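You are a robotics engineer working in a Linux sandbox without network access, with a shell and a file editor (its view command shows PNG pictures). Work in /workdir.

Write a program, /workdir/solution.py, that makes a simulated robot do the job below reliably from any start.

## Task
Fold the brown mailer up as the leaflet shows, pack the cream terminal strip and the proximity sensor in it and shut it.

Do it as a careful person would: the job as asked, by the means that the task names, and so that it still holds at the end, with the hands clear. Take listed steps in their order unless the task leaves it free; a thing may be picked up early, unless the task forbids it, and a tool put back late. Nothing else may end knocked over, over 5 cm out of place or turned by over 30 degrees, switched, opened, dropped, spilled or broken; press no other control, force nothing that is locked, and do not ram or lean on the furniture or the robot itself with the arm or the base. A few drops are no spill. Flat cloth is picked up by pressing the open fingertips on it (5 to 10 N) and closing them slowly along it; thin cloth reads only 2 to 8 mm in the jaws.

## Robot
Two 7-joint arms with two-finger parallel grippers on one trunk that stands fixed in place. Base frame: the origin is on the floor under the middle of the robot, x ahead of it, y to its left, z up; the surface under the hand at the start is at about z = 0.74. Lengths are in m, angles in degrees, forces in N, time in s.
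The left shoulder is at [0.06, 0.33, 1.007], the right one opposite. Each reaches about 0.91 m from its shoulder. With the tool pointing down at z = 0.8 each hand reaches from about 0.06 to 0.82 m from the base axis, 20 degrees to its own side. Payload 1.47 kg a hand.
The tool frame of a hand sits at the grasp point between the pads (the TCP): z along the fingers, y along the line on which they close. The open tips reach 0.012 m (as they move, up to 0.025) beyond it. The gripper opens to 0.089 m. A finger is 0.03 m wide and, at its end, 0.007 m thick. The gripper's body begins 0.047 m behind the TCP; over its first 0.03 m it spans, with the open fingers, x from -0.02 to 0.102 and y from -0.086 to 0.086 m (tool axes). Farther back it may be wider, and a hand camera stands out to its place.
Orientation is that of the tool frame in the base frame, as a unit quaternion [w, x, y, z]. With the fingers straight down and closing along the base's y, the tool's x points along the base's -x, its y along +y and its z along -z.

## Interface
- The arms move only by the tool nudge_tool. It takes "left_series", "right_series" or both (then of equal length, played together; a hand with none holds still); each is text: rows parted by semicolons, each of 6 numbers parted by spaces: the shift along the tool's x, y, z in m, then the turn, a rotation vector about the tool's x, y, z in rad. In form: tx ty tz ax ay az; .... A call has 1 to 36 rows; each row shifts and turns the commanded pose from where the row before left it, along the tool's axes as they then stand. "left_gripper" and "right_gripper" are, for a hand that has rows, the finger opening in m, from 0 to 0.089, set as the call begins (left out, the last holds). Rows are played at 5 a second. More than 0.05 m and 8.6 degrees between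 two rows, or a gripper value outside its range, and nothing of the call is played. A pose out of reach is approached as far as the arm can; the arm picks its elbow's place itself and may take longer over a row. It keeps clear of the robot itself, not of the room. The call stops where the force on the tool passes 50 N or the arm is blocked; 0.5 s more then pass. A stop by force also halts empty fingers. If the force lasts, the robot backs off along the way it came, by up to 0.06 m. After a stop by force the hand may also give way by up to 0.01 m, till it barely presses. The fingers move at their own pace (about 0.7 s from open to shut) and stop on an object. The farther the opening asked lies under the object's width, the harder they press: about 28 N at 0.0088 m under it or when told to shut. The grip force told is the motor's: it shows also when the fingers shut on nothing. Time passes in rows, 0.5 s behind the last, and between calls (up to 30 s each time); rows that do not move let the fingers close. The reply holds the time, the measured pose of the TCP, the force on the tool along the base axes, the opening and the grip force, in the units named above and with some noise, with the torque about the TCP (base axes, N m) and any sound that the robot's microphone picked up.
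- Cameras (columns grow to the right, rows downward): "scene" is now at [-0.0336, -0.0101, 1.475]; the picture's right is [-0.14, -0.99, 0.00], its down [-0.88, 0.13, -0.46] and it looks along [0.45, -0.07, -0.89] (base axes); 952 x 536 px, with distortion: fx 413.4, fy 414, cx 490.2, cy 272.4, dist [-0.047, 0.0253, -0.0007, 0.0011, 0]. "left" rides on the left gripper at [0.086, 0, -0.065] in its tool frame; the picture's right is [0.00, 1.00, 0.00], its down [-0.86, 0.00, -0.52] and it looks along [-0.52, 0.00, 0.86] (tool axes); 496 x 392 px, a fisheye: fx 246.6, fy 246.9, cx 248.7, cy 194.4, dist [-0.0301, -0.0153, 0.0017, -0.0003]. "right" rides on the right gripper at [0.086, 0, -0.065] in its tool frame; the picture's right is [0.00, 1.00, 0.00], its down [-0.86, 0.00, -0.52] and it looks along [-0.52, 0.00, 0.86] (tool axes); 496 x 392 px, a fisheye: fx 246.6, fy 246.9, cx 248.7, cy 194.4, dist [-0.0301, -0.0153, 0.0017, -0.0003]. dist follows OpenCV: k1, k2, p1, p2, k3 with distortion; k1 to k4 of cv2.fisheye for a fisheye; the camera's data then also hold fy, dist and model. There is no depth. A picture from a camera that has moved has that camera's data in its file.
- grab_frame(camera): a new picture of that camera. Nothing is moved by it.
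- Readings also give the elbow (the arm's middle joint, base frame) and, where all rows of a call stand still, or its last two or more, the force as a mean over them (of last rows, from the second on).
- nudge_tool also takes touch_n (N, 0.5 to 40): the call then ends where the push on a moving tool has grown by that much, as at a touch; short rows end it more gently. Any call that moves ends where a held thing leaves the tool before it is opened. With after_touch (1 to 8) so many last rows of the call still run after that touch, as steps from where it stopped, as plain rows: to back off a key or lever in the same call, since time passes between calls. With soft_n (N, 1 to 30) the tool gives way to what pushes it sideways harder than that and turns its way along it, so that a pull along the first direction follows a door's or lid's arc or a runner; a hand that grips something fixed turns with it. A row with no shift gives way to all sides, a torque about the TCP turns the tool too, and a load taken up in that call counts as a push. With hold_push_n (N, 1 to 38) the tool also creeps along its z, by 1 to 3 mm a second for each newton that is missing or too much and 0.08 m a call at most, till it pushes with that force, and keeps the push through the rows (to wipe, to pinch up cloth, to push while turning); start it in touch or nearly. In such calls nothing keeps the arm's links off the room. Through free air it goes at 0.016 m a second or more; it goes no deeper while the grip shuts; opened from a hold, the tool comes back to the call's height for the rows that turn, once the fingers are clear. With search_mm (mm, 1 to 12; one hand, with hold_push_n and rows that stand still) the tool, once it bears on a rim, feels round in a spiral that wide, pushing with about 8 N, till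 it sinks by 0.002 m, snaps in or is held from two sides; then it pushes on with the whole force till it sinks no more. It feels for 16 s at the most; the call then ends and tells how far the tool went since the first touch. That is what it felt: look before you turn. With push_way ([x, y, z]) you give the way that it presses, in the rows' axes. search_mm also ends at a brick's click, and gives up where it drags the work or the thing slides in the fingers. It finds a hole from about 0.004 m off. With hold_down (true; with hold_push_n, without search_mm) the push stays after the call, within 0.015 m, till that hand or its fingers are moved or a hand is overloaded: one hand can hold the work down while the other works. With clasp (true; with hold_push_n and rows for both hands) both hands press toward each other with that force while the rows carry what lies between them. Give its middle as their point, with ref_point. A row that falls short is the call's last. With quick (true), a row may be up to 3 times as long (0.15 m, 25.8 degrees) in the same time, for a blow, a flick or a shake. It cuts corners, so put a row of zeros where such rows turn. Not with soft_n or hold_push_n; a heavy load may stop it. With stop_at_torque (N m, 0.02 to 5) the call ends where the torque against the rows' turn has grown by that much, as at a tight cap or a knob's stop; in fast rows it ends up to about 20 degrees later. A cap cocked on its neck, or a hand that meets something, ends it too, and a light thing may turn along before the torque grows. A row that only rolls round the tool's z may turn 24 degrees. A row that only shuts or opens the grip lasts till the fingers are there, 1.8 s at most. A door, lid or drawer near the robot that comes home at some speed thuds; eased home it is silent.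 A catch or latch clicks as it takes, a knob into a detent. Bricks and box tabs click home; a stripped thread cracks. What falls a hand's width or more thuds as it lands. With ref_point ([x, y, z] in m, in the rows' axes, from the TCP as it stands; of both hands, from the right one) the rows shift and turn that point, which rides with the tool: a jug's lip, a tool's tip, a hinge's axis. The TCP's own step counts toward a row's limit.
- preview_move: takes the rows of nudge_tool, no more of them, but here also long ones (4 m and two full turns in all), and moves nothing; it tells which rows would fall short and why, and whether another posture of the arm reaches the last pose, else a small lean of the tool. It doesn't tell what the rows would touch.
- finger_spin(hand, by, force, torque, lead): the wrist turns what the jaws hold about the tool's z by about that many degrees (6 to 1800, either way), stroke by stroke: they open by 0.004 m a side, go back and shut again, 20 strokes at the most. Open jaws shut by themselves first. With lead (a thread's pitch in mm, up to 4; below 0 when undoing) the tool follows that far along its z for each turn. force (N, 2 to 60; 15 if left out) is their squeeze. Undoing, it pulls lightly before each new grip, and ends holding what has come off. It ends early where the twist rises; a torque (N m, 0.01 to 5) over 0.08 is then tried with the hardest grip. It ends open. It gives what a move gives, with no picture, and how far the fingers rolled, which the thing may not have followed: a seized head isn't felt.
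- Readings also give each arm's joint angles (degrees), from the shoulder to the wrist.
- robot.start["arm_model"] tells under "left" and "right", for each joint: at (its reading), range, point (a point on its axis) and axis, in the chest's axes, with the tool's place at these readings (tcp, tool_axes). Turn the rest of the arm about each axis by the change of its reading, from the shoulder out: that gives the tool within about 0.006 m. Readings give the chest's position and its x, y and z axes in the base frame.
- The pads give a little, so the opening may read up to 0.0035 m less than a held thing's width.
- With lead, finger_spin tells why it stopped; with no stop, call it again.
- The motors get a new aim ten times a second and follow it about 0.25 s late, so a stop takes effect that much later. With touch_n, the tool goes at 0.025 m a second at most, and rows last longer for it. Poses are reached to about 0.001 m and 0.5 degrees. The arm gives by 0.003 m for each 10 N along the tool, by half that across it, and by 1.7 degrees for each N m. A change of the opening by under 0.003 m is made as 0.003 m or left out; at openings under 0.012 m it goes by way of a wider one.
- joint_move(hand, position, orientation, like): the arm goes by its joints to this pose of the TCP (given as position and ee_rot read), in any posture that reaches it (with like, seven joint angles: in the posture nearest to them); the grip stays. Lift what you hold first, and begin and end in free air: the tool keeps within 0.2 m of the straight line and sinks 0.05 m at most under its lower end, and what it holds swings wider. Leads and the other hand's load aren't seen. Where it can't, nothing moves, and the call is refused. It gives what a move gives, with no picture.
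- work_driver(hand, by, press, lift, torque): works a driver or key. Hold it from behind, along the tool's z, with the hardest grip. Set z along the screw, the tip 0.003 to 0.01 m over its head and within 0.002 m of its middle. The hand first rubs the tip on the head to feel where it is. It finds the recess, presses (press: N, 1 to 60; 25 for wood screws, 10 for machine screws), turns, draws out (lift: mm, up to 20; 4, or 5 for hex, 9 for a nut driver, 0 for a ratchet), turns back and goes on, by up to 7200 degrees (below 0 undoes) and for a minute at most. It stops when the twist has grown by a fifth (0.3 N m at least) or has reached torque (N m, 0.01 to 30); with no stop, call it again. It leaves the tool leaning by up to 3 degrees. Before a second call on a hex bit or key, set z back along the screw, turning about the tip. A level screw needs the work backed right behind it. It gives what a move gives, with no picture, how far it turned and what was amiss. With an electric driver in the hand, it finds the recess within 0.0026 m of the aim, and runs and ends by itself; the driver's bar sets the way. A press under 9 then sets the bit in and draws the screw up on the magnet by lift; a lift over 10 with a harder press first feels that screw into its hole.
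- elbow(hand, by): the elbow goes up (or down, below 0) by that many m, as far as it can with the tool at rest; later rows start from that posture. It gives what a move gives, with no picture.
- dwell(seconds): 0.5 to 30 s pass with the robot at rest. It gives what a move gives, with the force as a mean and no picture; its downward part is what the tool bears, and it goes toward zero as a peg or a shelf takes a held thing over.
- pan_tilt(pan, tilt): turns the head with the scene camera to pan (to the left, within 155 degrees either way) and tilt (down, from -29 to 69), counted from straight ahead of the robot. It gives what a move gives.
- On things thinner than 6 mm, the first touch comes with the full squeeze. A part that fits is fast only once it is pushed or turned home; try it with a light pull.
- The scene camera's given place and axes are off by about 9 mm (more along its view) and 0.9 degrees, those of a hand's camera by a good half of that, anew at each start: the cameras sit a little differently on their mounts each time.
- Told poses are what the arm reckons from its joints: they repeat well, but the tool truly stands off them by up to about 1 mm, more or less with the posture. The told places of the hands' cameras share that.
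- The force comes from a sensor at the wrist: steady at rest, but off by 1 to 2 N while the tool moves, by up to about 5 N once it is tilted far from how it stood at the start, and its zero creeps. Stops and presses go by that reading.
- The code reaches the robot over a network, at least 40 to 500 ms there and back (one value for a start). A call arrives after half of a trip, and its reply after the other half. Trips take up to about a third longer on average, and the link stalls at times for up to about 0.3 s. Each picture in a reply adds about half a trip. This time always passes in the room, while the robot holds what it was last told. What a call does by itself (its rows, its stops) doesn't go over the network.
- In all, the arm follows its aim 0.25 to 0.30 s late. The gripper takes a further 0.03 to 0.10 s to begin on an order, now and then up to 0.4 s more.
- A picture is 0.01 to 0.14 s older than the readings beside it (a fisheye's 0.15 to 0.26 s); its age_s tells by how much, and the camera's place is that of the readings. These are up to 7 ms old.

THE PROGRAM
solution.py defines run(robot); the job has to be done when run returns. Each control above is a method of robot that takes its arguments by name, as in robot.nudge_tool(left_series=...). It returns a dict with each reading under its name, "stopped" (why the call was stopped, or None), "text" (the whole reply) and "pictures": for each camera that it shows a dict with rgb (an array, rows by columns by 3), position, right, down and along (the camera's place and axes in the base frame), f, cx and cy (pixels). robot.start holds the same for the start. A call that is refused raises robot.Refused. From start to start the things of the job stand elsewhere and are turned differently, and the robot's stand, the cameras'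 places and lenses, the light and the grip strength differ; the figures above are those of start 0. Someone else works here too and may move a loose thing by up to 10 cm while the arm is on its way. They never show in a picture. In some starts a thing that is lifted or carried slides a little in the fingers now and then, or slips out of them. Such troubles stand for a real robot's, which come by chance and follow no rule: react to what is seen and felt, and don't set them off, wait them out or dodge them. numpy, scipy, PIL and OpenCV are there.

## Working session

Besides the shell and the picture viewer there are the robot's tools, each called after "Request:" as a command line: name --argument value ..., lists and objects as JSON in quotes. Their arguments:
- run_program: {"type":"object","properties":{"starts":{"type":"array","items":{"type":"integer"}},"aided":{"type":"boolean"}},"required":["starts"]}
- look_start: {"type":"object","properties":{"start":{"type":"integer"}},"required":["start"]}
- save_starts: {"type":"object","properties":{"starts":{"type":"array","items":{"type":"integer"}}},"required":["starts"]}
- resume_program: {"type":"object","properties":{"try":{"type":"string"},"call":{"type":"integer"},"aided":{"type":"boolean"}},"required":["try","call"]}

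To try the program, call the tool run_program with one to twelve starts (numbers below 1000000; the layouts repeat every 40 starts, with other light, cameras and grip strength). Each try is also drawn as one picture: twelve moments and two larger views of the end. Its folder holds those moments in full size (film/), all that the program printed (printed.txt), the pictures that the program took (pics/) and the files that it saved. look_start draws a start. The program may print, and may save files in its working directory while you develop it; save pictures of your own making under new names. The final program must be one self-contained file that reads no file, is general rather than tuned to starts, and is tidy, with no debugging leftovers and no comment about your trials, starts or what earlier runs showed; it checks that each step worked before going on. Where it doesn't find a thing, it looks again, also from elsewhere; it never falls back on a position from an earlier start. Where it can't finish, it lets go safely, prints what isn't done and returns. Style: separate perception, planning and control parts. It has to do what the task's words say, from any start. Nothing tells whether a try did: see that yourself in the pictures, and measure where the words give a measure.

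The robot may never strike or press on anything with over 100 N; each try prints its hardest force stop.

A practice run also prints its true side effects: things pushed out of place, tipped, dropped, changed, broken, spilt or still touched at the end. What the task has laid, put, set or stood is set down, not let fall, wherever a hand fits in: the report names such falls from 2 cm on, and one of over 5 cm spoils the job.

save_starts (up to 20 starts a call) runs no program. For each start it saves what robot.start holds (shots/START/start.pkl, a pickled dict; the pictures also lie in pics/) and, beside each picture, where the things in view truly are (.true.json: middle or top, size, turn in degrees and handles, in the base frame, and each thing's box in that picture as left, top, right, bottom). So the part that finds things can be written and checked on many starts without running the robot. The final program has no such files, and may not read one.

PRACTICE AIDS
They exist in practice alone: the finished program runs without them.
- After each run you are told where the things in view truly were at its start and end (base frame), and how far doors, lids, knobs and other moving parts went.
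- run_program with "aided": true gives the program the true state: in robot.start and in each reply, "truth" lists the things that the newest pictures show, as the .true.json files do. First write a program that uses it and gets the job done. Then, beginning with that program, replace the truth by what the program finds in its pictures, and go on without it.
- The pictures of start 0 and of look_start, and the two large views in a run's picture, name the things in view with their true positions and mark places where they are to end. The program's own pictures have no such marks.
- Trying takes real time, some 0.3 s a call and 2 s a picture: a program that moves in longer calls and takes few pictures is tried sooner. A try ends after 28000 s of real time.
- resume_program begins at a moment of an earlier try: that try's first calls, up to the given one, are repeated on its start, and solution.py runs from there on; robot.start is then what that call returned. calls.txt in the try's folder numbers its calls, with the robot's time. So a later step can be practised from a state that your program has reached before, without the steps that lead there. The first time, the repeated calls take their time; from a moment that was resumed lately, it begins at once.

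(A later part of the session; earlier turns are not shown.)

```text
truly, parts that move: brown mailer right back ear turns from 90 (shut) to 0 (open) degrees: 0 at the start, -3.6 to 135.2 on the way, 89.5 at the end; brown mailer right lid wing turns from 90 (shut) to 0 (open) degrees: 0 at the start, -6 to 172 on the way, 103.2 at the end; brown mailer right inner wall turns from 90 (shut) to 0 (open) degrees: 0 at the start, 0 to 106.2 on the way, 90.9 at the end; brown mailer right wall top turns from 90 (shut) to 0 (open) degrees: 0 at the start, 0 to 98.7 on the way, 88.5 at the end; brown mailer left inner wall turns from 90 (shut) to 0 (open) degrees: 0 at the start, 0 to 109.2 on the way, 96.8 at the end; brown mailer left wall top turns from 90 (shut) to 0 (open) degrees: 0 at the start, 0 to 99.3 on the way, 82.5 at the end; brown mailer right outer wall turns from 90 (shut) to 0 (open) degrees: -0 at the start, -0 to 90.4 on the way, 89.6 at the end; brown mailer left outer wall turns from 90 (shut) to 0 (open) degrees: -0 at the start, -0 to 90.4 on the way, 89.6 at the end
The mailer is folded, packed and shut.

start 129: the program ran to its end; ended at 936 s after 376 calls; force stops 0; side effects: none; picture: runs/057_start129/film.png
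truly, at the start (base frame, m): brown mailer middle [0.347, -0.179, 0.741], turned -106.0 degrees; cream terminal strip middle [0.372, 0.151, 0.748], turned -88.0 degrees; brown mailer inside top [0.351, -0.181, 0.743], turned -106.0 degrees; proximity sensor middle [0.363, -0.47, 0.752], turned -68.0 degrees; brown mailer left wall top middle [0.391, -0.026, 0.741], turned to 0.0 degrees (shut 90.0, open 0.0); brown mailer left outer wall middle [0.381, -0.059, 0.741], turned to -0.0 degrees (shut 90.0, open 0.0); brown mailer left inner wall middle [0.4, 0.007, 0.741], turned to 0.0 degrees (shut 90.0, open 0.0); brown mailer left back ear middle [0.462, -0.093, 0.741], turned to 0.0 degrees (shut 90.0, open 0.0); brown mailer left front ear middle [0.295, -0.045, 0.741], turned to -0.0 degrees (shut 90.0, open 0.0); yellow cloth middle [0.516, -0.629, 0.757], its own corners [[0.617, -0.604, 0.748], [0.597, -0.684, 0.741], [0.464, -0.665, 0.741], [0.467, -0.529, 0.741]], 29% lying open; brown mailer back wall middle [0.432, -0.204, 0.741], turned to -0.0 degrees (shut 90.0, open 0.0); brown mailer front wall middle [0.263, -0.155, 0.741], turned to 0.0 degrees (shut 90.0, open 0.0); brown mailer left lid wing middle [0.544, -0.126, 0.741], turned to 0.0 degrees (shut 90.0, open 0.0); brown mailer right inner wall middle [0.294, -0.366, 0.741], turned to 0.0 degrees (shut 90.0, open 0.0); brown mailer right wall top middle [0.303, -0.333, 0.741], turned to 0.0 degrees (shut 90.0, open 0.0); brown mailer right back ear middle [0.399, -0.314, 0.741], turned to 0.0 degrees (shut 90.0, open 0.0)
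truly, at the end (base frame, m): grey t-shirt middle [0.557, 0.317, 0.784], its own corners (two of the hem, then the upper outer ends) [[0.566, 0.223, 0.744], [0.538, 0.328, 0.742], [0.686, 0.237, 0.752], [0.497, 0.248, 0.741]], the middle of its top edge [0.589, 0.428, 0.744], 12% lying open; yellow cloth middle [0.516, -0.629, 0.757], its own corners [[0.617, -0.604, 0.748], [0.597, -0.684, 0.741], [0.464, -0.665, 0.741], [0.467, -0.529, 0.741]], 29% lying open; brown mailer right wall top middle [0.402, -0.237, 0.805], turned to 85.8 degrees (shut 90.0, open 0.0); brown mailer right outer wall middle [0.401, -0.241, 0.773], turned to 89.6 degrees (shut 90.0, open 0.0); brown mailer right inner wall middle [0.402, -0.234, 0.774], turned to 93.5 degrees (shut 90.0, open 0.0); brown mailer left wall top middle [0.433, -0.06, 0.805], turned to 84.8 degrees (shut 90.0, open 0.0); brown mailer lid middle [0.418, -0.149, 0.802], turned to 91.4 degrees (shut 90.0, open 0.0); brown mailer left outer wall middle [0.434, -0.056, 0.773], turned to 89.6 degrees (shut 90.0, open 0.0); brown mailer left inner wall middle [0.432, -0.063, 0.774], turned to 94.5 degrees (shut 90.0, open 0.0); folded grey t-shirt middle [0.403, 0.581, 0.769], turned -89.0 degrees; brown mailer back wall middle [0.472, -0.158, 0.773], turned to 91.1 degrees (shut 90.0, open 0.0)
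truly, parts that move: brown mailer left wall top turns from 90 (shut) to 0 (open) degrees: 0 at the start, 0 to 98.2 on the way, 84.8 at the end; brown mailer left outer wall turns from 90 (shut) to 0 (open) degrees: -0 at the start, -0 to 90.4 on the way, 89.6 at the end; brown mailer left inner wall turns from 90 (shut) to 0 (open) degrees: 0 at the start, 0 to 109.6 on the way, 94.5 at the end; brown mailer left back ear turns from 90 (shut) to 0 (open) degrees: 0 at the start, -4 to 137.3 on the way, 89.5 at the end; brown mailer left front ear turns from 90 (shut) to 0 (open) degrees: -0 at the start, -11.1 to 142.5 on the way, 89.5 at the end; brown mailer back wall turns from 90 (shut) to 0 (open) degrees: -0 at the start, -0 to 137.4 on the way, 91.1 at the end; brown mailer front wall turns from 90 (shut) to 0 (open) degrees: 0 at the start, 0 to 141.7 on the way, 89.3 at the end; brown mailer left lid wing turns from 90 (shut) to 0 (open) degrees: 0 at the start, 0 to 172 on the way, 103.2 at the end
The mailer is folded, packed and shut.

start 132: the program ran to its end; ended at 939 s after 378 calls; force stops 0; side effects: none; picture: runs/057_start132/film.png
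truly, at the start (base frame, m): brown mailer middle [0.48, -0.134, 0.741], turned -112.0 degrees; cream terminal strip middle [0.434, 0.256, 0.748], turned 53.0 degrees; brown mailer inside top [0.484, -0.136, 0.743], turned -112.0 degrees; proximity sensor middle [0.437, -0.441, 0.752], turned -106.0 degrees; brown mailer right inner wall middle [0.407, -0.314, 0.741], turned to 0.0 degrees (shut 90.0, open 0.0); brown mailer right wall top middle [0.42, -0.283, 0.741], turned to 0.0 degrees (shut 90.0, open 0.0); brown mailer right outer wall middle [0.433, -0.25, 0.741], turned to -0.0 degrees (shut 90.0, open 0.0); brown mailer right back ear middle [0.517, -0.274, 0.741], turned to 0.0 degrees (shut 90.0, open 0.0); brown mailer right lid wing middle [0.603, -0.298, 0.741], turned to 0.0 degrees (shut 90.0, open 0.0); brown mailer right front ear middle [0.356, -0.209, 0.741], turned to -0.0 degrees (shut 90.0, open 0.0); brown mailer left front ear middle [0.443, 0.005, 0.741], turned to -0.0 degrees (shut 90.0, open 0.0); yellow cloth middle [0.616, -0.58, 0.757], its own corners [[0.717, -0.554, 0.748], [0.696, -0.635, 0.741], [0.564, -0.615, 0.741], [0.567, -0.479, 0.741]], 29% lying open; brown mailer back wall middle [0.562, -0.167, 0.741], turned to -0.0 degrees (shut 90.0, open 0.0); brown mailer left wall top middle [0.54, 0.014, 0.741], turned to 0.0 degrees (shut 90.0, open 0.0); brown mailer left outer wall middle [0.527, -0.019, 0.741], turned to -0.0 degrees (shut 90.0, open 0.0); brown mailer front wall middle [0.399, -0.102, 0.741], turned to 0.0 degrees (shut 90.0, open 0.0)
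truly, at the end (base frame, m): brown mailer right wall top middle [0.454, -0.117, 0.805], turned to 83.9 degrees (shut 90.0, open 0.0); brown mailer left wall top middle [0.471, 0.062, 0.805], turned to 84.1 degrees (shut 90.0, open 0.0); grey t-shirt middle [0.657, 0.367, 0.784], its own corners (two of the hem, then the upper outer ends) [[0.666, 0.273, 0.744], [0.638, 0.377, 0.742], [0.786, 0.286, 0.752], [0.598, 0.298, 0.741]], the middle of its top edge [0.69, 0.477, 0.744], 12% lying open; brown mailer right outer wall middle [0.454, -0.12, 0.773], turned to 89.6 degrees (shut 90.0, open 0.0); brown mailer left outer wall middle [0.471, 0.066, 0.773], turned to 89.6 degrees (shut 90.0, open 0.0); brown mailer right inner wall middle [0.454, -0.113, 0.774], turned to 95.4 degrees (shut 90.0, open 0.0); brown mailer left inner wall middle [0.47, 0.059, 0.774], turned to 95.2 degrees (shut 90.0, open 0.0); yellow cloth middle [0.616, -0.58, 0.757], its own corners [[0.717, -0.554, 0.748], [0.696, -0.635, 0.741], [0.564, -0.615, 0.741], [0.567, -0.479, 0.741]], 29% lying open; folded grey t-shirt middle [0.504, 0.631, 0.769], turned -89.0 degrees; brown mailer lid middle [0.463, -0.027, 0.802], turned to 91.5 degrees (shut 90.0, open 0.0); brown mailer front wall middle [0.406, -0.022, 0.773], turned to 89.4 degrees (shut 90.0, open 0.0)
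truly, parts that move: brown mailer right inner wall turns from 90 (shut) to 0 (open) degrees: 0 at the start, 0 to 108.8 on the way, 95.4 at the end; brown mailer right wall top turns from 90 (shut) to 0 (open) degrees: 0 at the start, 0 to 98.9 on the way, 83.9 at the end; brown mailer right outer wall turns from 90 (shut) to 0 (open) degrees: -0 at the start, -0 to 90.4 on the way, 89.6 at the end; brown mailer right back ear turns from 90 (shut) to 0 (open) degrees: 0 at the start, -4.5 to 137.7 on the way, 89.5 at the end; brown mailer right lid wing turns from 90 (shut) to 0 (open) degrees: 0 at the start, -7.2 to 172 on the way, 103.2 at the end; brown mailer right front ear turns from 90 (shut) to 0 (open) degrees: -0 at the start, -13.1 to 145 on the way, 89.5 at the end; brown mailer left front ear turns from 90 (shut) to 0 (open) degrees: -0 at the start, -13.1 to 141.6 on the way, 89.5 at the end; brown mailer back wall turns from 90 (shut) to 0 (open) degrees: -0 at the start, -0 to 137.7 on the way, 90.9 at the end
The mailer is folded, packed and shut.

start 135: the program ran to its end; ended at 950 s after 372 calls; force stops 0; side effects: none; picture: runs/057_start135/film.png
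truly, at the start (base frame, m): brown mailer middle [0.362, 0.035, 0.741], turned -80.0 degrees; cream terminal strip middle [0.374, 0.348, 0.748], turned 113.0 degrees; brown mailer inside top [0.366, 0.035, 0.743], turned -80.0 degrees; proximity sensor middle [0.343, -0.301, 0.752], turned -99.0 degrees; brown mailer left back ear middle [0.428, 0.163, 0.741], turned to 0.0 degrees (shut 90.0, open 0.0); brown mailer left lid wing middle [0.517, 0.168, 0.741], turned to 0.0 degrees (shut 90.0, open 0.0); brown mailer left inner wall middle [0.33, 0.226, 0.741], turned to 0.0 degrees (shut 90.0, open 0.0); brown mailer left wall top middle [0.335, 0.192, 0.741], turned to 0.0 degrees (shut 90.0, open 0.0); brown mailer left outer wall middle [0.341, 0.158, 0.741], turned to -0.0 degrees (shut 90.0, open 0.0); grey t-shirt middle [0.557, 0.517, 0.784], its own corners (two of the hem, then the upper outer ends) [[0.565, 0.423, 0.744], [0.538, 0.528, 0.742], [0.686, 0.437, 0.752], [0.497, 0.448, 0.741]], the middle of its top edge [0.589, 0.628, 0.744], 12% lying open; brown mailer right inner wall middle [0.394, -0.157, 0.741], turned to 0.0 degrees (shut 90.0, open 0.0); brown mailer right wall top middle [0.389, -0.123, 0.741], turned to 0.0 degrees (shut 90.0, open 0.0); brown mailer right outer wall middle [0.383, -0.089, 0.741], turned to -0.0 degrees (shut 90.0, open 0.0); brown mailer right back ear middle [0.467, -0.064, 0.741], turned to 0.0 degrees (shut 90.0, open 0.0); brown mailer lid middle [0.534, 0.064, 0.741], turned to -0.0 degrees (shut 90.0, open 0.0); brown mailer back wall middle [0.449, 0.049, 0.741], turned to -0.0 degrees (shut 90.0, open 0.0)
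truly, at the end (base frame, m): grey t-shirt middle [0.557, 0.517, 0.784], its own corners (two of the hem, then the upper outer ends) [[0.565, 0.423, 0.744], [0.538, 0.528, 0.742], [0.686, 0.437, 0.752], [0.497, 0.448, 0.741]], the middle of its top edge [0.589, 0.628, 0.744], 12% lying open; yellow cloth middle [0.516, -0.429, 0.757], its own corners [[0.617, -0.404, 0.748], [0.596, -0.484, 0.741], [0.464, -0.465, 0.741], [0.467, -0.329, 0.741]], 29% lying open; brown mailer right wall top middle [0.417, -0.034, 0.805], turned to 87.0 degrees (shut 90.0, open 0.0); brown mailer left wall top middle [0.402, 0.146, 0.805], turned to 81.6 degrees (shut 90.0, open 0.0); brown mailer right outer wall middle [0.417, -0.037, 0.773], turned to 89.6 degrees (shut 90.0, open 0.0); brown mailer left outer wall middle [0.401, 0.149, 0.773], turned to 89.6 degrees (shut 90.0, open 0.0); brown mailer right inner wall middle [0.416, -0.03, 0.774], turned to 92.4 degrees (shut 90.0, open 0.0); brown mailer left inner wall middle [0.402, 0.142, 0.775], turned to 97.7 degrees (shut 90.0, open 0.0); brown mailer lid middle [0.41, 0.056, 0.802], turned to 91.5 degrees (shut 90.0, open 0.0)
truly, parts that move: brown mailer left back ear turns from 90 (shut) to 0 (open) degrees: 0 at the start, -5.3 to 138.3 on the way, 89.5 at the end; brown mailer left lid wing turns from 90 (shut) to 0 (open) degrees: 0 at the start, -7.5 to 172 on the way, 103.2 at the end; brown mailer left inner wall turns from 90 (shut) to 0 (open) degrees: 0 at the start, 0 to 109.4 on the way, 97.7 at the end; brown mailer left wall top turns from 90 (shut) to 0 (open) degrees: 0 at the start, 0 to 99.6 on the way, 81.6 at the end; brown mailer left outer wall turns from 90 (shut) to 0 (open) degrees: -0 at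 the start, -0 to 90.4 on the way, 89.6 at the end; brown mailer right inner wall turns from 90 (shut) to 0 (open) degrees: 0 at the start, 0 to 109.2 on the way, 92.4 at the end; brown mailer right wall top turns from 90 (shut) to 0 (open) degrees: 0 at the start, 0 to 99 on the way, 87 at the end; brown mailer right outer wall turns from 90 (shut) to 0 (open) degrees: -0 at the start, -0 to 90.4 on the way, 89.6 at the end
The mailer is folded, packed and shut.

start 137: the program ran to its end; ended at 971 s after 373 calls; force stops 0; side effects: none; picture: runs/057_start137/film.png
truly, at the start (base frame, m): brown mailer middle [0.355, -0.159, 0.741], turned -109.0 degrees; cream terminal strip middle [0.367, 0.198, 0.748], turned 135.0 degrees; brown mailer inside top [0.359, -0.16, 0.743], turned -109.0 degrees; proximity sensor middle [0.37, -0.475, 0.752], turned -118.0 degrees; brown mailer left inner wall middle [0.418, 0.025, 0.741], turned to 0.0 degrees (shut 90.0, open 0.0); brown mailer left wall top middle [0.407, -0.007, 0.741], turned to 0.0 degrees (shut 90.0, open 0.0); brown mailer left outer wall middle [0.395, -0.04, 0.741], turned to -0.0 degrees (shut 90.0, open 0.0); brown mailer left back ear middle [0.474, -0.078, 0.741], turned to 0.0 degrees (shut 90.0, open 0.0); brown mailer left lid wing middle [0.554, -0.116, 0.741], turned to 0.0 degrees (shut 90.0, open 0.0); brown mailer right back ear middle [0.399, -0.295, 0.741], turned to 0.0 degrees (shut 90.0, open 0.0); brown mailer left front ear middle [0.31, -0.022, 0.741], turned to -0.0 degrees (shut 90.0, open 0.0); brown mailer right lid wing middle [0.486, -0.315, 0.741], turned to 0.0 degrees (shut 90.0, open 0.0); brown mailer right inner wall middle [0.292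, -0.342, 0.741], turned to 0.0 degrees (shut 90.0, open 0.0); brown mailer right wall top middle [0.303, -0.31, 0.741], turned to 0.0 degrees (shut 90.0, open 0.0); brown mailer right outer wall middle [0.314, -0.277, 0.741], turned to -0.0 degrees (shut 90.0, open 0.0); brown mailer back wall middle [0.438, -0.187, 0.741], turned to -0.0 degrees (shut 90.0, open 0.0)
truly, at the end (base frame, m): grey t-shirt middle [0.557, 0.317, 0.784], its own corners (two of the hem, then the upper outer ends) [[0.566, 0.223, 0.744], [0.538, 0.328, 0.742], [0.686, 0.237, 0.752], [0.498, 0.248, 0.741]], the middle of its top edge [0.589, 0.428, 0.744], 12% lying open; brown mailer right wall top middle [0.429, -0.178, 0.805], turned to 86.7 degrees (shut 90.0, open 0.0); brown mailer left wall top middle [0.438, 0.003, 0.805], turned to 84.7 degrees (shut 90.0, open 0.0); yellow cloth middle [0.516, -0.629, 0.757], its own corners [[0.617, -0.604, 0.748], [0.597, -0.684, 0.741], [0.464, -0.665, 0.741], [0.467, -0.529, 0.741]], 29% lying open; brown mailer right outer wall middle [0.429, -0.181, 0.773], turned to 89.6 degrees (shut 90.0, open 0.0); brown mailer left outer wall middle [0.439, 0.006, 0.773], turned to 89.6 degrees (shut 90.0, open 0.0); brown mailer right inner wall middle [0.429, -0.174, 0.774], turned to 92.6 degrees (shut 90.0, open 0.0); brown mailer left inner wall middle [0.438, -0.001, 0.774], turned to 94.6 degrees (shut 90.0, open 0.0); folded grey t-shirt middle [0.403, 0.581, 0.769], turned -89.0 degrees; brown mailer lid middle [0.434, -0.088, 0.802], turned to 91.5 degrees (shut 90.0, open 0.0); folded grey t-shirt middle [0.409, 0.588, 0.75], turned -91.0 degrees
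truly, parts that move: brown mailer left inner wall turns from 90 (shut) to 0 (open) degrees: 0 at the start, 0 to 109.5 on the way, 94.6 at the end; brown mailer left wall top turns from 90 (shut) to 0 (open) degrees: 0 at the start, 0 to 99.1 on the way, 84.7 at the end; brown mailer left outer wall turns from 90 (shut) to 0 (open) degrees: -0 at the start, -0 to 90.4 on the way, 89.6 at the end; brown mailer left back ear turns from 90 (shut) to 0 (open) degrees: 0 at the start, -5.5 to 136.7 on the way, 89.5 at the end; brown mailer left lid wing turns from 90 (shut) to 0 (open) degrees: 0 at the start, 0 to 172 on the way, 103.2 at the end; brown mailer right back ear turns from 90 (shut) to 0 (open) degrees: 0 at the start, -5.5 to 138.7 on the way, 89.5 at the end; brown mailer left front ear turns from 90 (shut) to 0 (open) degrees: -0 at the start, -12.4 to 144.7 on the way, 89.5 at the end; brown mailer right lid wing turns from 90 (shut) to 0 (open) degrees: 0 at the start, -7.1 to 172 on the way, 103.2 at the end
The mailer is folded, packed and shut.

start 141: the program ran to its end; ended at 915 s after 373 calls; force stops 0; side effects: none; picture: runs/057_start141/film.png
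truly, at the start (base frame, m): brown mailer middle [0.427, -0.158, 0.741], turned -108.0 degrees; cream terminal strip middle [0.435, 0.178, 0.748], turned 179.0 degrees; brown mailer inside top [0.431, -0.16, 0.743], turned -108.0 degrees; proximity sensor middle [0.425, -0.449, 0.752], turned -83.0 degrees; brown mailer right back ear middle [0.474, -0.294, 0.741], turned to 0.0 degrees (shut 90.0, open 0.0); brown mailer right inner wall middle [0.367, -0.343, 0.741], turned to 0.0 degrees (shut 90.0, open 0.0); brown mailer right wall top middle [0.378, -0.31, 0.741], turned to 0.0 degrees (shut 90.0, open 0.0); brown mailer right lid wing middle [0.561, -0.312, 0.741], turned to 0.0 degrees (shut 90.0, open 0.0); brown mailer right outer wall middle [0.388, -0.277, 0.741], turned to -0.0 degrees (shut 90.0, open 0.0); brown mailer left front ear middle [0.38, -0.022, 0.741], turned to -0.0 degrees (shut 90.0, open 0.0); brown mailer left inner wall middle [0.486, 0.026, 0.741], turned to 0.0 degrees (shut 90.0, open 0.0); brown mailer left wall top middle [0.476, -0.006, 0.741], turned to 0.0 degrees (shut 90.0, open 0.0); brown mailer left outer wall middle [0.465, -0.039, 0.741], turned to -0.0 degrees (shut 90.0, open 0.0); brown mailer back wall middle [0.511, -0.185, 0.741], turned to -0.0 degrees (shut 90.0, open 0.0); brown mailer right front ear middle [0.309, -0.241, 0.741], turned to -0.0 degrees (shut 90.0, open 0.0); yellow cloth middle [0.566, -0.58, 0.757], its own corners [[0.667, -0.554, 0.748], [0.646, -0.635, 0.741], [0.514, -0.615, 0.741], [0.517, -0.479, 0.741]], 29% lying open
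truly, at the end (base frame, m): grey t-shirt middle [0.607, 0.367, 0.784], its own corners (two of the hem, then the upper outer ends) [[0.616, 0.273, 0.744], [0.588, 0.377, 0.742], [0.736, 0.286, 0.752], [0.548, 0.298, 0.741]], the middle of its top edge [0.64, 0.477, 0.744], 12% lying open; brown mailer right wall top middle [0.424, -0.178, 0.805], turned to 82.5 degrees (shut 90.0, open 0.0); yellow cloth middle [0.566, -0.58, 0.757], its own corners [[0.667, -0.554, 0.748], [0.646, -0.635, 0.741], [0.514, -0.615, 0.741], [0.517, -0.479, 0.741]], 29% lying open; brown mailer left wall top middle [0.457, -0.001, 0.805], turned to 86.6 degrees (shut 90.0, open 0.0); brown mailer right outer wall middle [0.423, -0.181, 0.773], turned to 89.6 degrees (shut 90.0, open 0.0); brown mailer left outer wall middle [0.457, 0.003, 0.773], turned to 89.6 degrees (shut 90.0, open 0.0); brown mailer right inner wall middle [0.424, -0.174, 0.774], turned to 96.7 degrees (shut 90.0, open 0.0); brown mailer left inner wall middle [0.456, -0.004, 0.774], turned to 92.7 degrees (shut 90.0, open 0.0); brown mailer lid middle [0.441, -0.089, 0.802], turned to 91.4 degrees (shut 90.0, open 0.0); brown mailer front wall middle [0.384, -0.079, 0.773], turned to 89.4 degrees (shut 90.0, open 0.0)
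truly, parts that move: brown mailer right back ear turns from 90 (shut) to 0 (open) degrees: 0 at the start, -4.5 to 137 on the way, 89.5 at the end; brown mailer right inner wall turns from 90 (shut) to 0 (open) degrees: 0 at the start, 0 to 109.3 on the way, 96.7 at the end; brown mailer right wall top turns from 90 (shut) to 0 (open) degrees: 0 at the start, 0 to 99.5 on the way, 82.5 at the end; brown mailer right lid wing turns from 90 (shut) to 0 (open) degrees: 0 at the start, -8.2 to 172 on the way, 103.2 at the end; brown mailer right outer wall turns from 90 (shut) to 0 (open) degrees: -0 at the start, -0 to 90.4 on the way, 89.6 at the end; brown mailer left front ear turns from 90 (shut) to 0 (open) degrees: -0 at the start, -12 to 145.1 on the way, 89.5 at the end; brown mailer left inner wall turns from 90 (shut) to 0 (open) degrees: 0 at the start, 0 to 108 on the way, 92.7 at the end; brown mailer left wall top turns from 90 (shut) to 0 (open) degrees: 0 at the start, 0 to 99 on the way, 86.6 at the end
The mailer is folded, packed and shut.

start 144: the program ran to its end; ended at 999 s after 377 calls; force stops 0; side effects: none; picture: runs/057_start144/film.png
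truly, at the start (base frame, m): brown mailer middle [0.457, -0.058, 0.741], turned -94.0 degrees; cream terminal strip middle [0.472, 0.262, 0.748], turned 145.0 degrees; brown mailer inside top [0.461, -0.058, 0.743], turned -94.0 degrees; proximity sensor middle [0.471, -0.385, 0.752], turned -98.0 degrees; brown mailer right inner wall middle [0.443, -0.252, 0.741], turned to 0.0 degrees (shut 90.0, open 0.0); brown mailer right wall top middle [0.445, -0.217, 0.741], turned to 0.0 degrees (shut 90.0, open 0.0); brown mailer left front ear middle [0.379, 0.063, 0.741], turned to -0.0 degrees (shut 90.0, open 0.0); brown mailer right front ear middle [0.362, -0.166, 0.741], turned to -0.0 degrees (shut 90.0, open 0.0); brown mailer right outer wall middle [0.448, -0.183, 0.741], turned to -0.0 degrees (shut 90.0, open 0.0); brown mailer left wall top middle [0.469, 0.101, 0.741], turned to 0.0 degrees (shut 90.0, open 0.0); brown mailer left outer wall middle [0.466, 0.067, 0.741], turned to -0.0 degrees (shut 90.0, open 0.0); brown mailer left inner wall middle [0.471, 0.136, 0.741], turned to 0.0 degrees (shut 90.0, open 0.0); brown mailer front wall middle [0.37, -0.051, 0.741], turned to 0.0 degrees (shut 90.0, open 0.0); brown mailer right back ear middle [0.535, -0.179, 0.741], turned to 0.0 degrees (shut 90.0, open 0.0); brown mailer left back ear middle [0.552, 0.05, 0.741], turned to 0.0 degrees (shut 90.0, open 0.0); brown mailer back wall middle [0.545, -0.065, 0.741], turned to -0.0 degrees (shut 90.0, open 0.0)
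truly, at the end (base frame, m): brown mailer right wall top middle [0.449, -0.105, 0.805], turned to 86.6 degrees (shut 90.0, open 0.0); brown mailer left wall top middle [0.452, 0.075, 0.805], turned to 84.4 degrees (shut 90.0, open 0.0); grey t-shirt middle [0.657, 0.417, 0.784], its own corners (two of the hem, then the upper outer ends) [[0.666, 0.323, 0.744], [0.638, 0.428, 0.742], [0.786, 0.337, 0.752], [0.597, 0.348, 0.741]], the middle of its top edge [0.689, 0.528, 0.744], 12% lying open; brown mailer right outer wall middle [0.449, -0.108, 0.773], turned to 89.6 degrees (shut 90.0, open 0.0); brown mailer left outer wall middle [0.452, 0.079, 0.773], turned to 89.6 degrees (shut 90.0, open 0.0); brown mailer right inner wall middle [0.449, -0.101, 0.774], turned to 92.8 degrees (shut 90.0, open 0.0); brown mailer left inner wall middle [0.452, 0.072, 0.774], turned to 94.9 degrees (shut 90.0, open 0.0); yellow cloth middle [0.616, -0.529, 0.757], its own corners [[0.717, -0.504, 0.748], [0.697, -0.584, 0.741], [0.564, -0.565, 0.741], [0.567, -0.429, 0.741]], 29% lying open; brown mailer lid middle [0.451, -0.015, 0.802], turned to 91.4 degrees (shut 90.0, open 0.0)
truly, parts that move: brown mailer right inner wall turns from 90 (shut) to 0 (open) degrees: 0 at the start, 0 to 109.2 on the way, 92.8 at the end; brown mailer right wall top turns from 90 (shut) to 0 (open) degrees: 0 at the start, 0 to 99.2 on the way, 86.6 at the end; brown mailer left front ear turns from 90 (shut) to 0 (open) degrees: -0 at the start, -12.4 to 147.2 on the way, 89.5 at the end; brown mailer right front ear turns from 90 (shut) to 0 (open) degrees: -0 at the start, -12.4 to 145 on the way, 89.5 at the end; brown mailer right outer wall turns from 90 (shut) to 0 (open) degrees: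 -0 at the start, -0 to 90.4 on the way, 89.6 at the end; brown mailer left wall top turns from 90 (shut) to 0 (open) degrees: 0 at the start, 0 to 99.1 on the way, 84.4 at the end; brown mailer left outer wall turns from 90 (shut) to 0 (open) degrees: -0 at the start, -0 to 90.4 on the way, 89.6 at the end; brown mailer left inner wall turns from 90 (shut) to 0 (open) degrees: 0 at the start, 0 to 108 on the way, 94.9 at the end
The mailer is folded, packed and shut.

start 147: the program ran to its end; ended at 932 s after 375 calls; force stops 0; side effects: none; picture: runs/057_start147/film.png
truly, at the start (base frame, m): brown mailer middle [0.365, -0.102, 0.741], turned -85.0 degrees; cream terminal strip middle [0.339, 0.267, 0.748], turned 107.0 degrees; brown mailer inside top [0.368, -0.102, 0.743], turned -85.0 degrees; proximity sensor middle [0.337, -0.42, 0.752], turned -66.0 degrees; brown mailer left back ear middle [0.441, 0.02, 0.741], turned to 0.0 degrees (shut 90.0, open 0.0); brown mailer left lid wing middle [0.529, 0.018, 0.741], turned to 0.0 degrees (shut 90.0, open 0.0); brown mailer left outer wall middle [0.354, 0.022, 0.741], turned to -0.0 degrees (shut 90.0, open 0.0); brown mailer left wall top middle [0.35, 0.057, 0.741], turned to 0.0 degrees (shut 90.0, open 0.0); brown mailer left inner wall middle [0.347, 0.091, 0.741], turned to 0.0 degrees (shut 90.0, open 0.0); brown mailer back wall middle [0.452, -0.095, 0.741], turned to -0.0 degrees (shut 90.0, open 0.0); brown mailer lid middle [0.538, -0.087, 0.741], turned to -0.0 degrees (shut 90.0, open 0.0); brown mailer left front ear middle [0.268, 0.004, 0.741], turned to -0.0 degrees (shut 90.0, open 0.0); brown mailer tuck flap middle [0.621, -0.08, 0.741], turned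 to -0.0 degrees (shut 90.0, open 0.0); brown mailer right wall top middle [0.379, -0.262, 0.741], turned to 0.0 degrees (shut 90.0, open 0.0); brown mailer right inner wall middle [0.382, -0.296, 0.741], turned to 0.0 degrees (shut 90.0, open 0.0); brown mailer right outer wall middle [0.376, -0.227, 0.741], turned to -0.0 degrees (shut 90.0, open 0.0)
truly, at the end (base frame, m): grey t-shirt middle [0.557, 0.417, 0.784], its own corners (two of the hem, then the upper outer ends) [[0.566, 0.323, 0.744], [0.538, 0.428, 0.742], [0.686, 0.337, 0.752], [0.497, 0.348, 0.741]], the middle of its top edge [0.589, 0.528, 0.744], 12% lying open; brown mailer left wall top middle [0.424, 0.079, 0.805], turned to 85.8 degrees (shut 90.0, open 0.0); yellow cloth middle [0.516, -0.529, 0.757], its own corners [[0.617, -0.504, 0.748], [0.597, -0.584, 0.741], [0.464, -0.565, 0.741], [0.467, -0.429, 0.741]], 29% lying open; brown mailer right wall top middle [0.426, -0.102, 0.805], turned to 87.7 degrees (shut 90.0, open 0.0); brown mailer left outer wall middle [0.424, 0.082, 0.773], turned to 89.6 degrees (shut 90.0, open 0.0); brown mailer right outer wall middle [0.426, -0.105, 0.773], turned to 89.6 degrees (shut 90.0, open 0.0); brown mailer left inner wall middle [0.424, 0.075, 0.774], turned to 93.6 degrees (shut 90.0, open 0.0); brown mailer right inner wall middle [0.426, -0.098, 0.774], turned to 91.6 degrees (shut 90.0, open 0.0); brown mailer lid middle [0.425, -0.011, 0.802], turned to 91.4 degrees (shut 90.0, open 0.0)
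truly, parts that move: brown mailer left back ear turns from 90 (shut) to 0 (open) degrees: 0 at the start, -3.9 to 132 on the way, 89.5 at the end; brown mailer left lid wing turns from 90 (shut) to 0 (open) degrees: 0 at the start, -7.5 to 172 on the way, 103.2 at the end; brown mailer left outer wall turns from 90 (shut) to 0 (open) degrees: -0 at the start, -0 to 90.4 on the way, 89.6 at the end; brown mailer left wall top turns from 90 (shut) to 0 (open) degrees: 0 at the start, 0 to 98.8 on the way, 85.8 at the end; brown mailer left inner wall turns from 90 (shut) to 0 (open) degrees: 0 at the start, 0 to 108.4 on the way, 93.6 at the end; brown mailer back wall turns from 90 (shut) to 0 (open) degrees: -0 at the start, -0 to 137.3 on the way, 91 at the end; brown mailer lid turns from 90 (shut) to 0 (open) degrees: -0 at the start, -1.6 to 91.4 on the way, 91.4 at the end; brown mailer left front ear turns from 90 (shut) to 0 (open) degrees: -0 at the start, -12.7 to 146.7 on the way, 89.5 at the end
The mailer is folded, packed and shut.

start 151: the program ran to its end; ended at 955 s after 397 calls; force stops 0; side effects: none; picture: runs/057_start151/film.png
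truly, at the start (base frame, m): brown mailer middle [0.552, -0.003, 0.741], turned -84.0 degrees; cream terminal strip middle [0.63, 0.338, 0.748], turned 2.0 degrees; brown mailer inside top [0.556, -0.002, 0.743], turned -84.0 degrees; proximity sensor middle [0.629, -0.326, 0.752], turned -117.0 degrees; brown mailer right inner wall middle [0.574, -0.196, 0.741], turned to 0.0 degrees (shut 90.0, open 0.0); brown mailer right wall top middle [0.57, -0.162, 0.741], turned to 0.0 degrees (shut 90.0, open 0.0); brown mailer right front ear middle [0.479, -0.127, 0.741], turned to -0.0 degrees (shut 90.0, open 0.0); brown mailer right outer wall middle [0.566, -0.127, 0.741], turned to -0.0 degrees (shut 90.0, open 0.0); brown mailer left front ear middle [0.453, 0.102, 0.741], turned to -0.0 degrees (shut 90.0, open 0.0); brown mailer left inner wall middle [0.531, 0.19, 0.741], turned to 0.0 degrees (shut 90.0, open 0.0); brown mailer left wall top middle [0.534, 0.156, 0.741], turned to 0.0 degrees (shut 90.0, open 0.0); brown mailer left outer wall middle [0.538, 0.121, 0.741], turned to -0.0 degrees (shut 90.0, open 0.0); brown mailer right back ear middle [0.651, -0.107, 0.741], turned to 0.0 degrees (shut 90.0, open 0.0); brown mailer front wall middle [0.465, -0.013, 0.741], turned to 0.0 degrees (shut 90.0, open 0.0); brown mailer left back ear middle [0.626, 0.121, 0.741], turned to 0.0 degrees (shut 90.0, open 0.0); brown mailer right lid wing middle [0.738, -0.088, 0.741], turned to 0.0 degrees (shut 90.0, open 0.0)
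truly, at the end (base frame, m): brown mailer right wall top middle [0.499, -0.092, 0.805], turned to 84.0 degrees (shut 90.0, open 0.0); brown mailer left wall top middle [0.496, 0.088, 0.805], turned to 82.8 degrees (shut 90.0, open 0.0); brown mailer right outer wall middle [0.499, -0.096, 0.773], turned to 89.6 degrees (shut 90.0, open 0.0); brown mailer left outer wall middle [0.496, 0.091, 0.773], turned to 89.6 degrees (shut 90.0, open 0.0); brown mailer right inner wall middle [0.499, -0.088, 0.774], turned to 95.3 degrees (shut 90.0, open 0.0); brown mailer left inner wall middle [0.496, 0.084, 0.774], turned to 96.5 degrees (shut 90.0, open 0.0); brown mailer lid middle [0.498, -0.002, 0.802], turned to 91.4 degrees (shut 90.0, open 0.0)
truly, parts that move: brown mailer right inner wall turns from 90 (shut) to 0 (open) degrees: 0 at the start, 0 to 107.6 on the way, 95.3 at the end; brown mailer right wall top turns from 90 (shut) to 0 (open) degrees: 0 at the start, 0 to 99.5 on the way, 84 at the end; brown mailer right front ear turns from 90 (shut) to 0 (open) degrees: -0 at the start, -12.7 to 143.5 on the way, 89.5 at the end; brown mailer right outer wall turns from 90 (shut) to 0 (open) degrees: -0 at the start, -0 to 90.4 on the way, 89.6 at the end; brown mailer left front ear turns from 90 (shut) to 0 (open) degrees: -0 at the start, -12.7 to 147.7 on the way, 89.5 at the end; brown mailer left inner wall turns from 90 (shut) to 0 (open) degrees: 0 at the start, 0 to 110.1 on the way, 96.5 at the end; brown mailer left wall top turns from 90 (shut) to 0 (open) degrees: 0 at the start, 0 to 98.9 on the way, 82.8 at the end; brown mailer left outer wall turns from 90 (shut) to 0 (open) degrees: -0 at the start, -0 to 90.4 on the way, 89.6 at the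 end
The mailer is folded, packed and shut.

start 158: the program ran to its end; ended at 999 s after 396 calls; force stops 0; side effects: none; picture: runs/057_start158/film.png
truly, at the start (base frame, m): brown mailer middle [0.418, -0.062, 0.741], turned -79.0 degrees; cream terminal strip middle [0.459, 0.267, 0.748], turned -127.0 degrees; brown mailer inside top [0.422, -0.061, 0.743], turned -79.0 degrees; proximity sensor middle [0.451, -0.356, 0.752], turned -77.0 degrees; brown mailer right wall top middle [0.448, -0.219, 0.741], turned to 0.0 degrees (shut 90.0, open 0.0); brown mailer right inner wall middle [0.455, -0.252, 0.741], turned to 0.0 degrees (shut 90.0, open 0.0); brown mailer right outer wall middle [0.441, -0.184, 0.741], turned to -0.0 degrees (shut 90.0, open 0.0); brown mailer right back ear middle [0.525, -0.158, 0.741], turned to 0.0 degrees (shut 90.0, open 0.0); brown mailer right front ear middle [0.354, -0.191, 0.741], turned to -0.0 degrees (shut 90.0, open 0.0); brown mailer left inner wall middle [0.381, 0.129, 0.741], turned to 0.0 degrees (shut 90.0, open 0.0); brown mailer left wall top middle [0.388, 0.095, 0.741], turned to 0.0 degrees (shut 90.0, open 0.0); brown mailer left back ear middle [0.481, 0.068, 0.741], turned to 0.0 degrees (shut 90.0, open 0.0); brown mailer right lid wing middle [0.609, -0.132, 0.741], turned to 0.0 degrees (shut 90.0, open 0.0); brown mailer left outer wall middle [0.394, 0.061, 0.741], turned to -0.0 degrees (shut 90.0, open 0.0); brown mailer back wall middle [0.504, -0.045, 0.741], turned to -0.0 degrees (shut 90.0, open 0.0); brown mailer left lid wing middle [0.57, 0.075, 0.741], turned to 0.0 degrees (shut 90.0, open 0.0)
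truly, at the end (base frame, m): brown mailer right wall top middle [0.452, -0.154, 0.805], turned to 89.0 degrees (shut 90.0, open 0.0); brown mailer left wall top middle [0.469, 0.026, 0.805], turned to 80.5 degrees (shut 90.0, open 0.0); yellow cloth middle [0.616, -0.479, 0.757], its own corners [[0.717, -0.454, 0.748], [0.696, -0.534, 0.741], [0.564, -0.515, 0.741], [0.567, -0.379, 0.741]], 29% lying open; brown mailer right outer wall middle [0.451, -0.157, 0.773], turned to 89.6 degrees (shut 90.0, open 0.0); brown mailer right inner wall middle [0.452, -0.15, 0.774], turned to 90.3 degrees (shut 90.0, open 0.0); brown mailer left outer wall middle [0.469, 0.029, 0.773], turned to 89.6 degrees (shut 90.0, open 0.0); brown mailer right lid wing middle [0.454, -0.141, 0.78], turned to 103.2 degrees (shut 90.0, open 0.0); brown mailer left inner wall middle [0.469, 0.022, 0.775], turned to 98.8 degrees (shut 90.0, open 0.0); grey t-shirt middle [0.657, 0.467, 0.784], its own corners (two of the hem, then the upper outer ends) [[0.666, 0.373, 0.744], [0.638, 0.478, 0.742], [0.786, 0.387, 0.752], [0.597, 0.398, 0.741]], the middle of its top edge [0.689, 0.578, 0.744], 12% lying open; brown mailer lid middle [0.461, -0.064, 0.802], turned to 91.4 degrees (shut 90.0, open 0.0); brown mailer front wall middle [0.404, -0.059, 0.773], turned to 89.4 degrees (shut 90.0, open 0.0); brown mailer tuck flap middle [0.407, -0.059, 0.772], turned to 88.2 degrees (shut 90.0, open 0.0)
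truly, parts that move: brown mailer right wall top turns from 90 (shut) to 0 (open) degrees: 0 at the start, 0 to 99.5 on the way, 89 at the end; brown mailer right inner wall turns from 90 (shut) to 0 (open) degrees: 0 at the start, 0 to 108.6 on the way, 90.3 at the end; brown mailer right outer wall turns from 90 (shut) to 0 (open) degrees: -0 at the start, -0 to 90.4 on the way, 89.6 at the end; brown mailer right back ear turns from 90 (shut) to 0 (open) degrees: 0 at the start, -3.1 to 137.8 on the way, 89.5 at the end; brown mailer right front ear turns from 90 (shut) to 0 (open) degrees: -0 at the start, -11.2 to 144.7 on the way, 89.5 at the end; brown mailer left inner wall turns from 90 (shut) to 0 (open) degrees: 0 at the start, 0 to 109.4 on the way, 98.8 at the end; brown mailer left wall top turns from 90 (shut) to 0 (open) degrees: 0 at the start, 0 to 98.8 on the way, 80.5 at the end; brown mailer left back ear turns from 90 (shut) to 0 (open) degrees: 0 at the start, -3.1 to 136 on the way, 89.5 at the end
The mailer is folded, packed and shut.
```

```bash
cd /workdir; ls runs/057_start120/ runs/057_start120/film; ls runs/057_start120/pics | tail -30 | tr '\n' ' '; sed -n '255,292p' runs/057_start120/calls.txt | cut -c1-90 | grep -n grab; python3 -c "
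from PIL import Image; print(Image.open('runs/057_start120/film.png').size)"
```

```text
runs/057_start120/:
calls.txt
film
film.png
pics
printed.txt
solution.py

runs/057_start120/film:
00_0s.png
01_41s.png
02_144s.png
03_211s.png
04_360s.png
05_498s.png
06_595s.png
07_644s.png
08_745s.png
09_834s.png
10_915s.png
11_927s.png
321_right.json 321_right.png 323_scene.json 323_scene.png 328_scene.json 328_scene.png 332_scene.json 332_scene.png 349_scene.json 349_scene.png 364_scene.json 364_scene.png 368_scene.json 368_scene.png 372_scene.json 372_scene.png 389_scene.json 389_scene.png 396_scene.json 396_scene.png 398_left.json 398_left.png 400_right.json 400_right.png 401_scene.json 401_scene.png 403_left.json 403_left.png 405_right.json 405_right.png 5:259 657.9 s grab_frame
7:261 662.5 s grab_frame
8:262 663.0 s grab_frame
13:267 674.4 s grab_frame
18:272 688.2 s grab_frame
20:274 689.8 s grab_frame
27:281 711.5 s grab_frame
34:288 727.7 s grab_frame
36:290 732.9 s grab_frame
(1280, 1000)
```

```bash
cd /workdir; for d in runs/055_start6* runs/056_start7[3-9]; do grep -E "roll_in/press" $d/log.txt | sed 's/T([^)]*)//; s/STOP[^h]*//; s/hand.*heard/ /' | awk '{$1="";$2="";$3="";$5=""; print}' | dev/c 110 | tr '\n' '|'; grep "== done fold_sides" $d/log.txt | grep -oE " (lt|rt)=[0-9]+" | tr '\n' ' '; grep "== done shut" $d/log.txt | grep -oE " (lt|rt)=[0-9]+" | tr '\n' ' '; echo; done; sed -n 196,222p src/d_ways.py
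```

```text
 l p[-14.4 88.7 68.2] o0.0 f[-3.8 4. 15.6] B=88 lt=87 li=93 heard: click, click| r p[-15. -88.6 70.7] o0.0 f[-3.1 -2.7 16.6] rt=87 ri=92| lt=87  rt=88  lt=87  rt=88 
 r p[-13.5 -88.4 70.5] o0.0 f[-4.5 -1.8 15.9] rt=87 ri=93| l p[-16.4 88.2 67.7] o0.0 f[-4.7 2.3 17.8] lt=89 li=92 heard: click, click| lt=88  rt=87  lt=88  rt=87 
 r p[-13.9 -88.4 70.6] o0.0 f[-6. -1.6 16.4] rt=85 ri=95| l p[-14.2 89.5 68.8] o0.0 f[-0.4 -0.7 1.7] lt=84 li=95 : click, click| lt=84  rt=85  lt=84  rt=85 
 l p[-14.4 88.1 67.7] o0.0 f[-2.1 3.8 14.9] lt=86 li=94| r p[-14.2 -88.1 68.3] o0.0 f[-3.6 -3.8 17. ] rt=86 ri=93 heard: click, click| lt=86  rt=87  lt=86  rt=87 
 r p[-14.5 -88.2 68.2] o0.0 f[-3.7 -3.4 16.3] F=87 rt=86 ri=94 heard: click, click| l p[-14.7 88.3 67.7] o0.0 f[-2.9 3.3 14.8] lt=85 li=94| lt=85  rt=86  lt=86  rt=86 
 l p[-14.7 88.2 68.2] o0.0 f[-3.5 3.3 17.1] lt=86 li=93| r p[-14.7 -88.3 68.3] o0.0 f[-3.3 -3.9 16.9] rt=88 ri=91| lt=86  rt=88  lt=86  rt=88 
 r p[-14.3 -88.4 67.4] o0.0 f[-4.9 -4.4 18. ] rt=87 ri=92 heard: click, click| l p[-16. 87.6 68.1] o0.0 f[-2.8 1.6 15.8] lt=85 li=94 heard: click, click| lt=85  rt=87  lt=85  rt=87 
 r p[-14.1 -88.1 68. ] o0.0 f[-4.7 -3. 16.4] F=88 rt=86 ri=94 heard: click, click| l p[-12.6 87.2 70.7] o0.0 f[-5.4 2.2 17.2] lt=86 li=93| lt=86  rt=86  lt=86  rt=86 
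 l p[-14.2 88.6 67.9] o0.0 f[-4.3 4.2 16.8] F=88 lt=86 li=93 heard: click, click| r p[-14.5 -88.7 71.8] o0.0 f[-1.6 -0.6 3.1] rt=90 ri=89 ht : click, click| lt=87  rt=90  lt=87  rt=90 
 r p[-15.3 -87.3 68. ] o0.0 f[-2.9 -3.5 14.6] rt=84 ri=95 heard: click, click| l p[-14.3 88.5 70.6] o0.0 f[-3.6 1.5 18.5] lt=90 li=89| lt=91  rt=84  lt=91  rt=84 
 r p[-15. -90. 70.8] o0.0 f[0. 0.2 2.4] F=88 rt=88 ri=91 lid=2 ht : click, click| l p[-14.7 89.7 63.2] o0.0 f[-0.5 0.7 6. ] lfe=89| l p[-14.7 88.3 68.2] o0.0 f[-2.9 3. 15.1] lt=85 li=94| lt=85  rt=88  lt=85  rt=88 
 l p[-15.8 90.3 68.6] o0.0 f[ 0.1 -1. 2.2] lt=89 li=90 hand)| r p[-15.2 -88.4 67.9] o0.0 f[-4.4 -2. 17. ] rt=84 ri=96| lt=89  rt=84  lt=89  rt=84 
 r p[-13.8 -88.1 68.3] o0.0 f[-4.7 -2.7 13.2] rt=84 ri=96 heard: click, click| l p[-14. 88.5 67.9] o0.0 f[-3.2 3.8 15.7] lt=87 li=92| lt=87  rt=84  lt=87  rt=84 
 l p[-14.5 88.3 68.2] o0.0 f[-3.1 3.1 16.2] lt=86 li=94| r p[-14.5 -89.5 68.4] o0.0 f[-0.5 -0.7 2.7] rt=91 ri=88 ht hand)| lt=86  rt=91  lt=86  rt=91 
 r p[-14.5 -88.2 68.5] o0.0 f[-3.4 -1.8 17. ] F=88 rt=86 ri=94 lid=2 heard: click, click| l p[-13.7 88.9 68. ] o0.0 f[-3.5 4.1 16.8] lt=86 li=93| lt=86  rt=86  lt=86  rt=86 


TIPPED = 13
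# The inner fingertip's y and z and the hand's lean; while the wall is rolled in, the opening comes first.
OVER_THE_WALL = ((142, 98, 50), (97, 110, 42), (68, 104, 34), (50, 88, 27), (42, 68, 20))
ROLL_IN = ((60, 41, 52, 18), (55, 44, 46, 15), (49, 48, 40, 12), (42, 54, 33, 9), (35, 61, 27.5, 6),
           (29, 67, 24, 3), (23, 72.5, 23.5, 0), (17, 78.5, 24.5, 0), (4, 87.8, 26.5, 0))


def ways_to_roll_in(side):
    """Raises a side wall from below, rolls its inner wall in between the jaws and presses it home."""
    def way(camera, x, pitch):
        def tip(y, z, lean, opening=0):
            rotation = aim(side, camera, lean, pitch)
            return tips_at((x, side * y, z), rotation, opening, (0, -side, 0))

        def top(z):
            return shifted(tip(89.8, z, 0), (-x - 15, 0, -15 * cos_sin(pitch)[1]))

        return {"approach": [tip(255, 100, 55), tip(255, 48, 55)],
                "under": [tip(196, 44, 55), tip(192, 52, 55)],
                "raise": [tip(172, 77, 55), tip(140, 98, 50)],
                "over": [tip(y, z, lean, ROLL_IN[0][0]) for y, z, lean in OVER_THE_WALL],
                "roll": [tip(y, z, lean, opening) for opening, y, z, lean in ROLL_IN],
                "clear": [tip(89.8, 88, 0), top(80)], "press": [top(58)], "leave": [top(110)]}

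    return [way(NEAR, -5, -10), way(FAR, -20, -20)]
```

```bash
cd /workdir; cat > dev/v3.py <<'EOF'
import sys,glob,cv2,numpy as np
tiles=[]
for d in sorted(glob.glob(f'runs/{sys.argv[1]}_start*'),key=lambda d:int(d.split('start')[1])):
    hands=sorted(f for f in glob.glob(d+'/pics/*.png') if 'scene' not in f)
    a=cv2.imread(hands[-5])[20:300,108:388]; b=cv2.imread(hands[-1]); b=cv2.resize(b[30:330,98:398],(280,280))
    t=np.hstack([a,b]); t=(255*(t/255)**.7).astype(np.uint8); t=cv2.resize(t,None,fx=.9,fy=.9,interpolation=cv2.INTER_AREA)
    cv2.putText(t,d.split('start')[1],(5,20),0,.7,(0,255,255),2); tiles.append(t)
while len(tiles)%3: tiles.append(tiles[0]*0)
cv2.imwrite('/tmp/v.png',np.vstack([np.hstack(tiles[i:i+3]) for i in range(0,len(tiles),3)]))
EOF
python3 dev/v3.py 057
```

```text
(no output)
```

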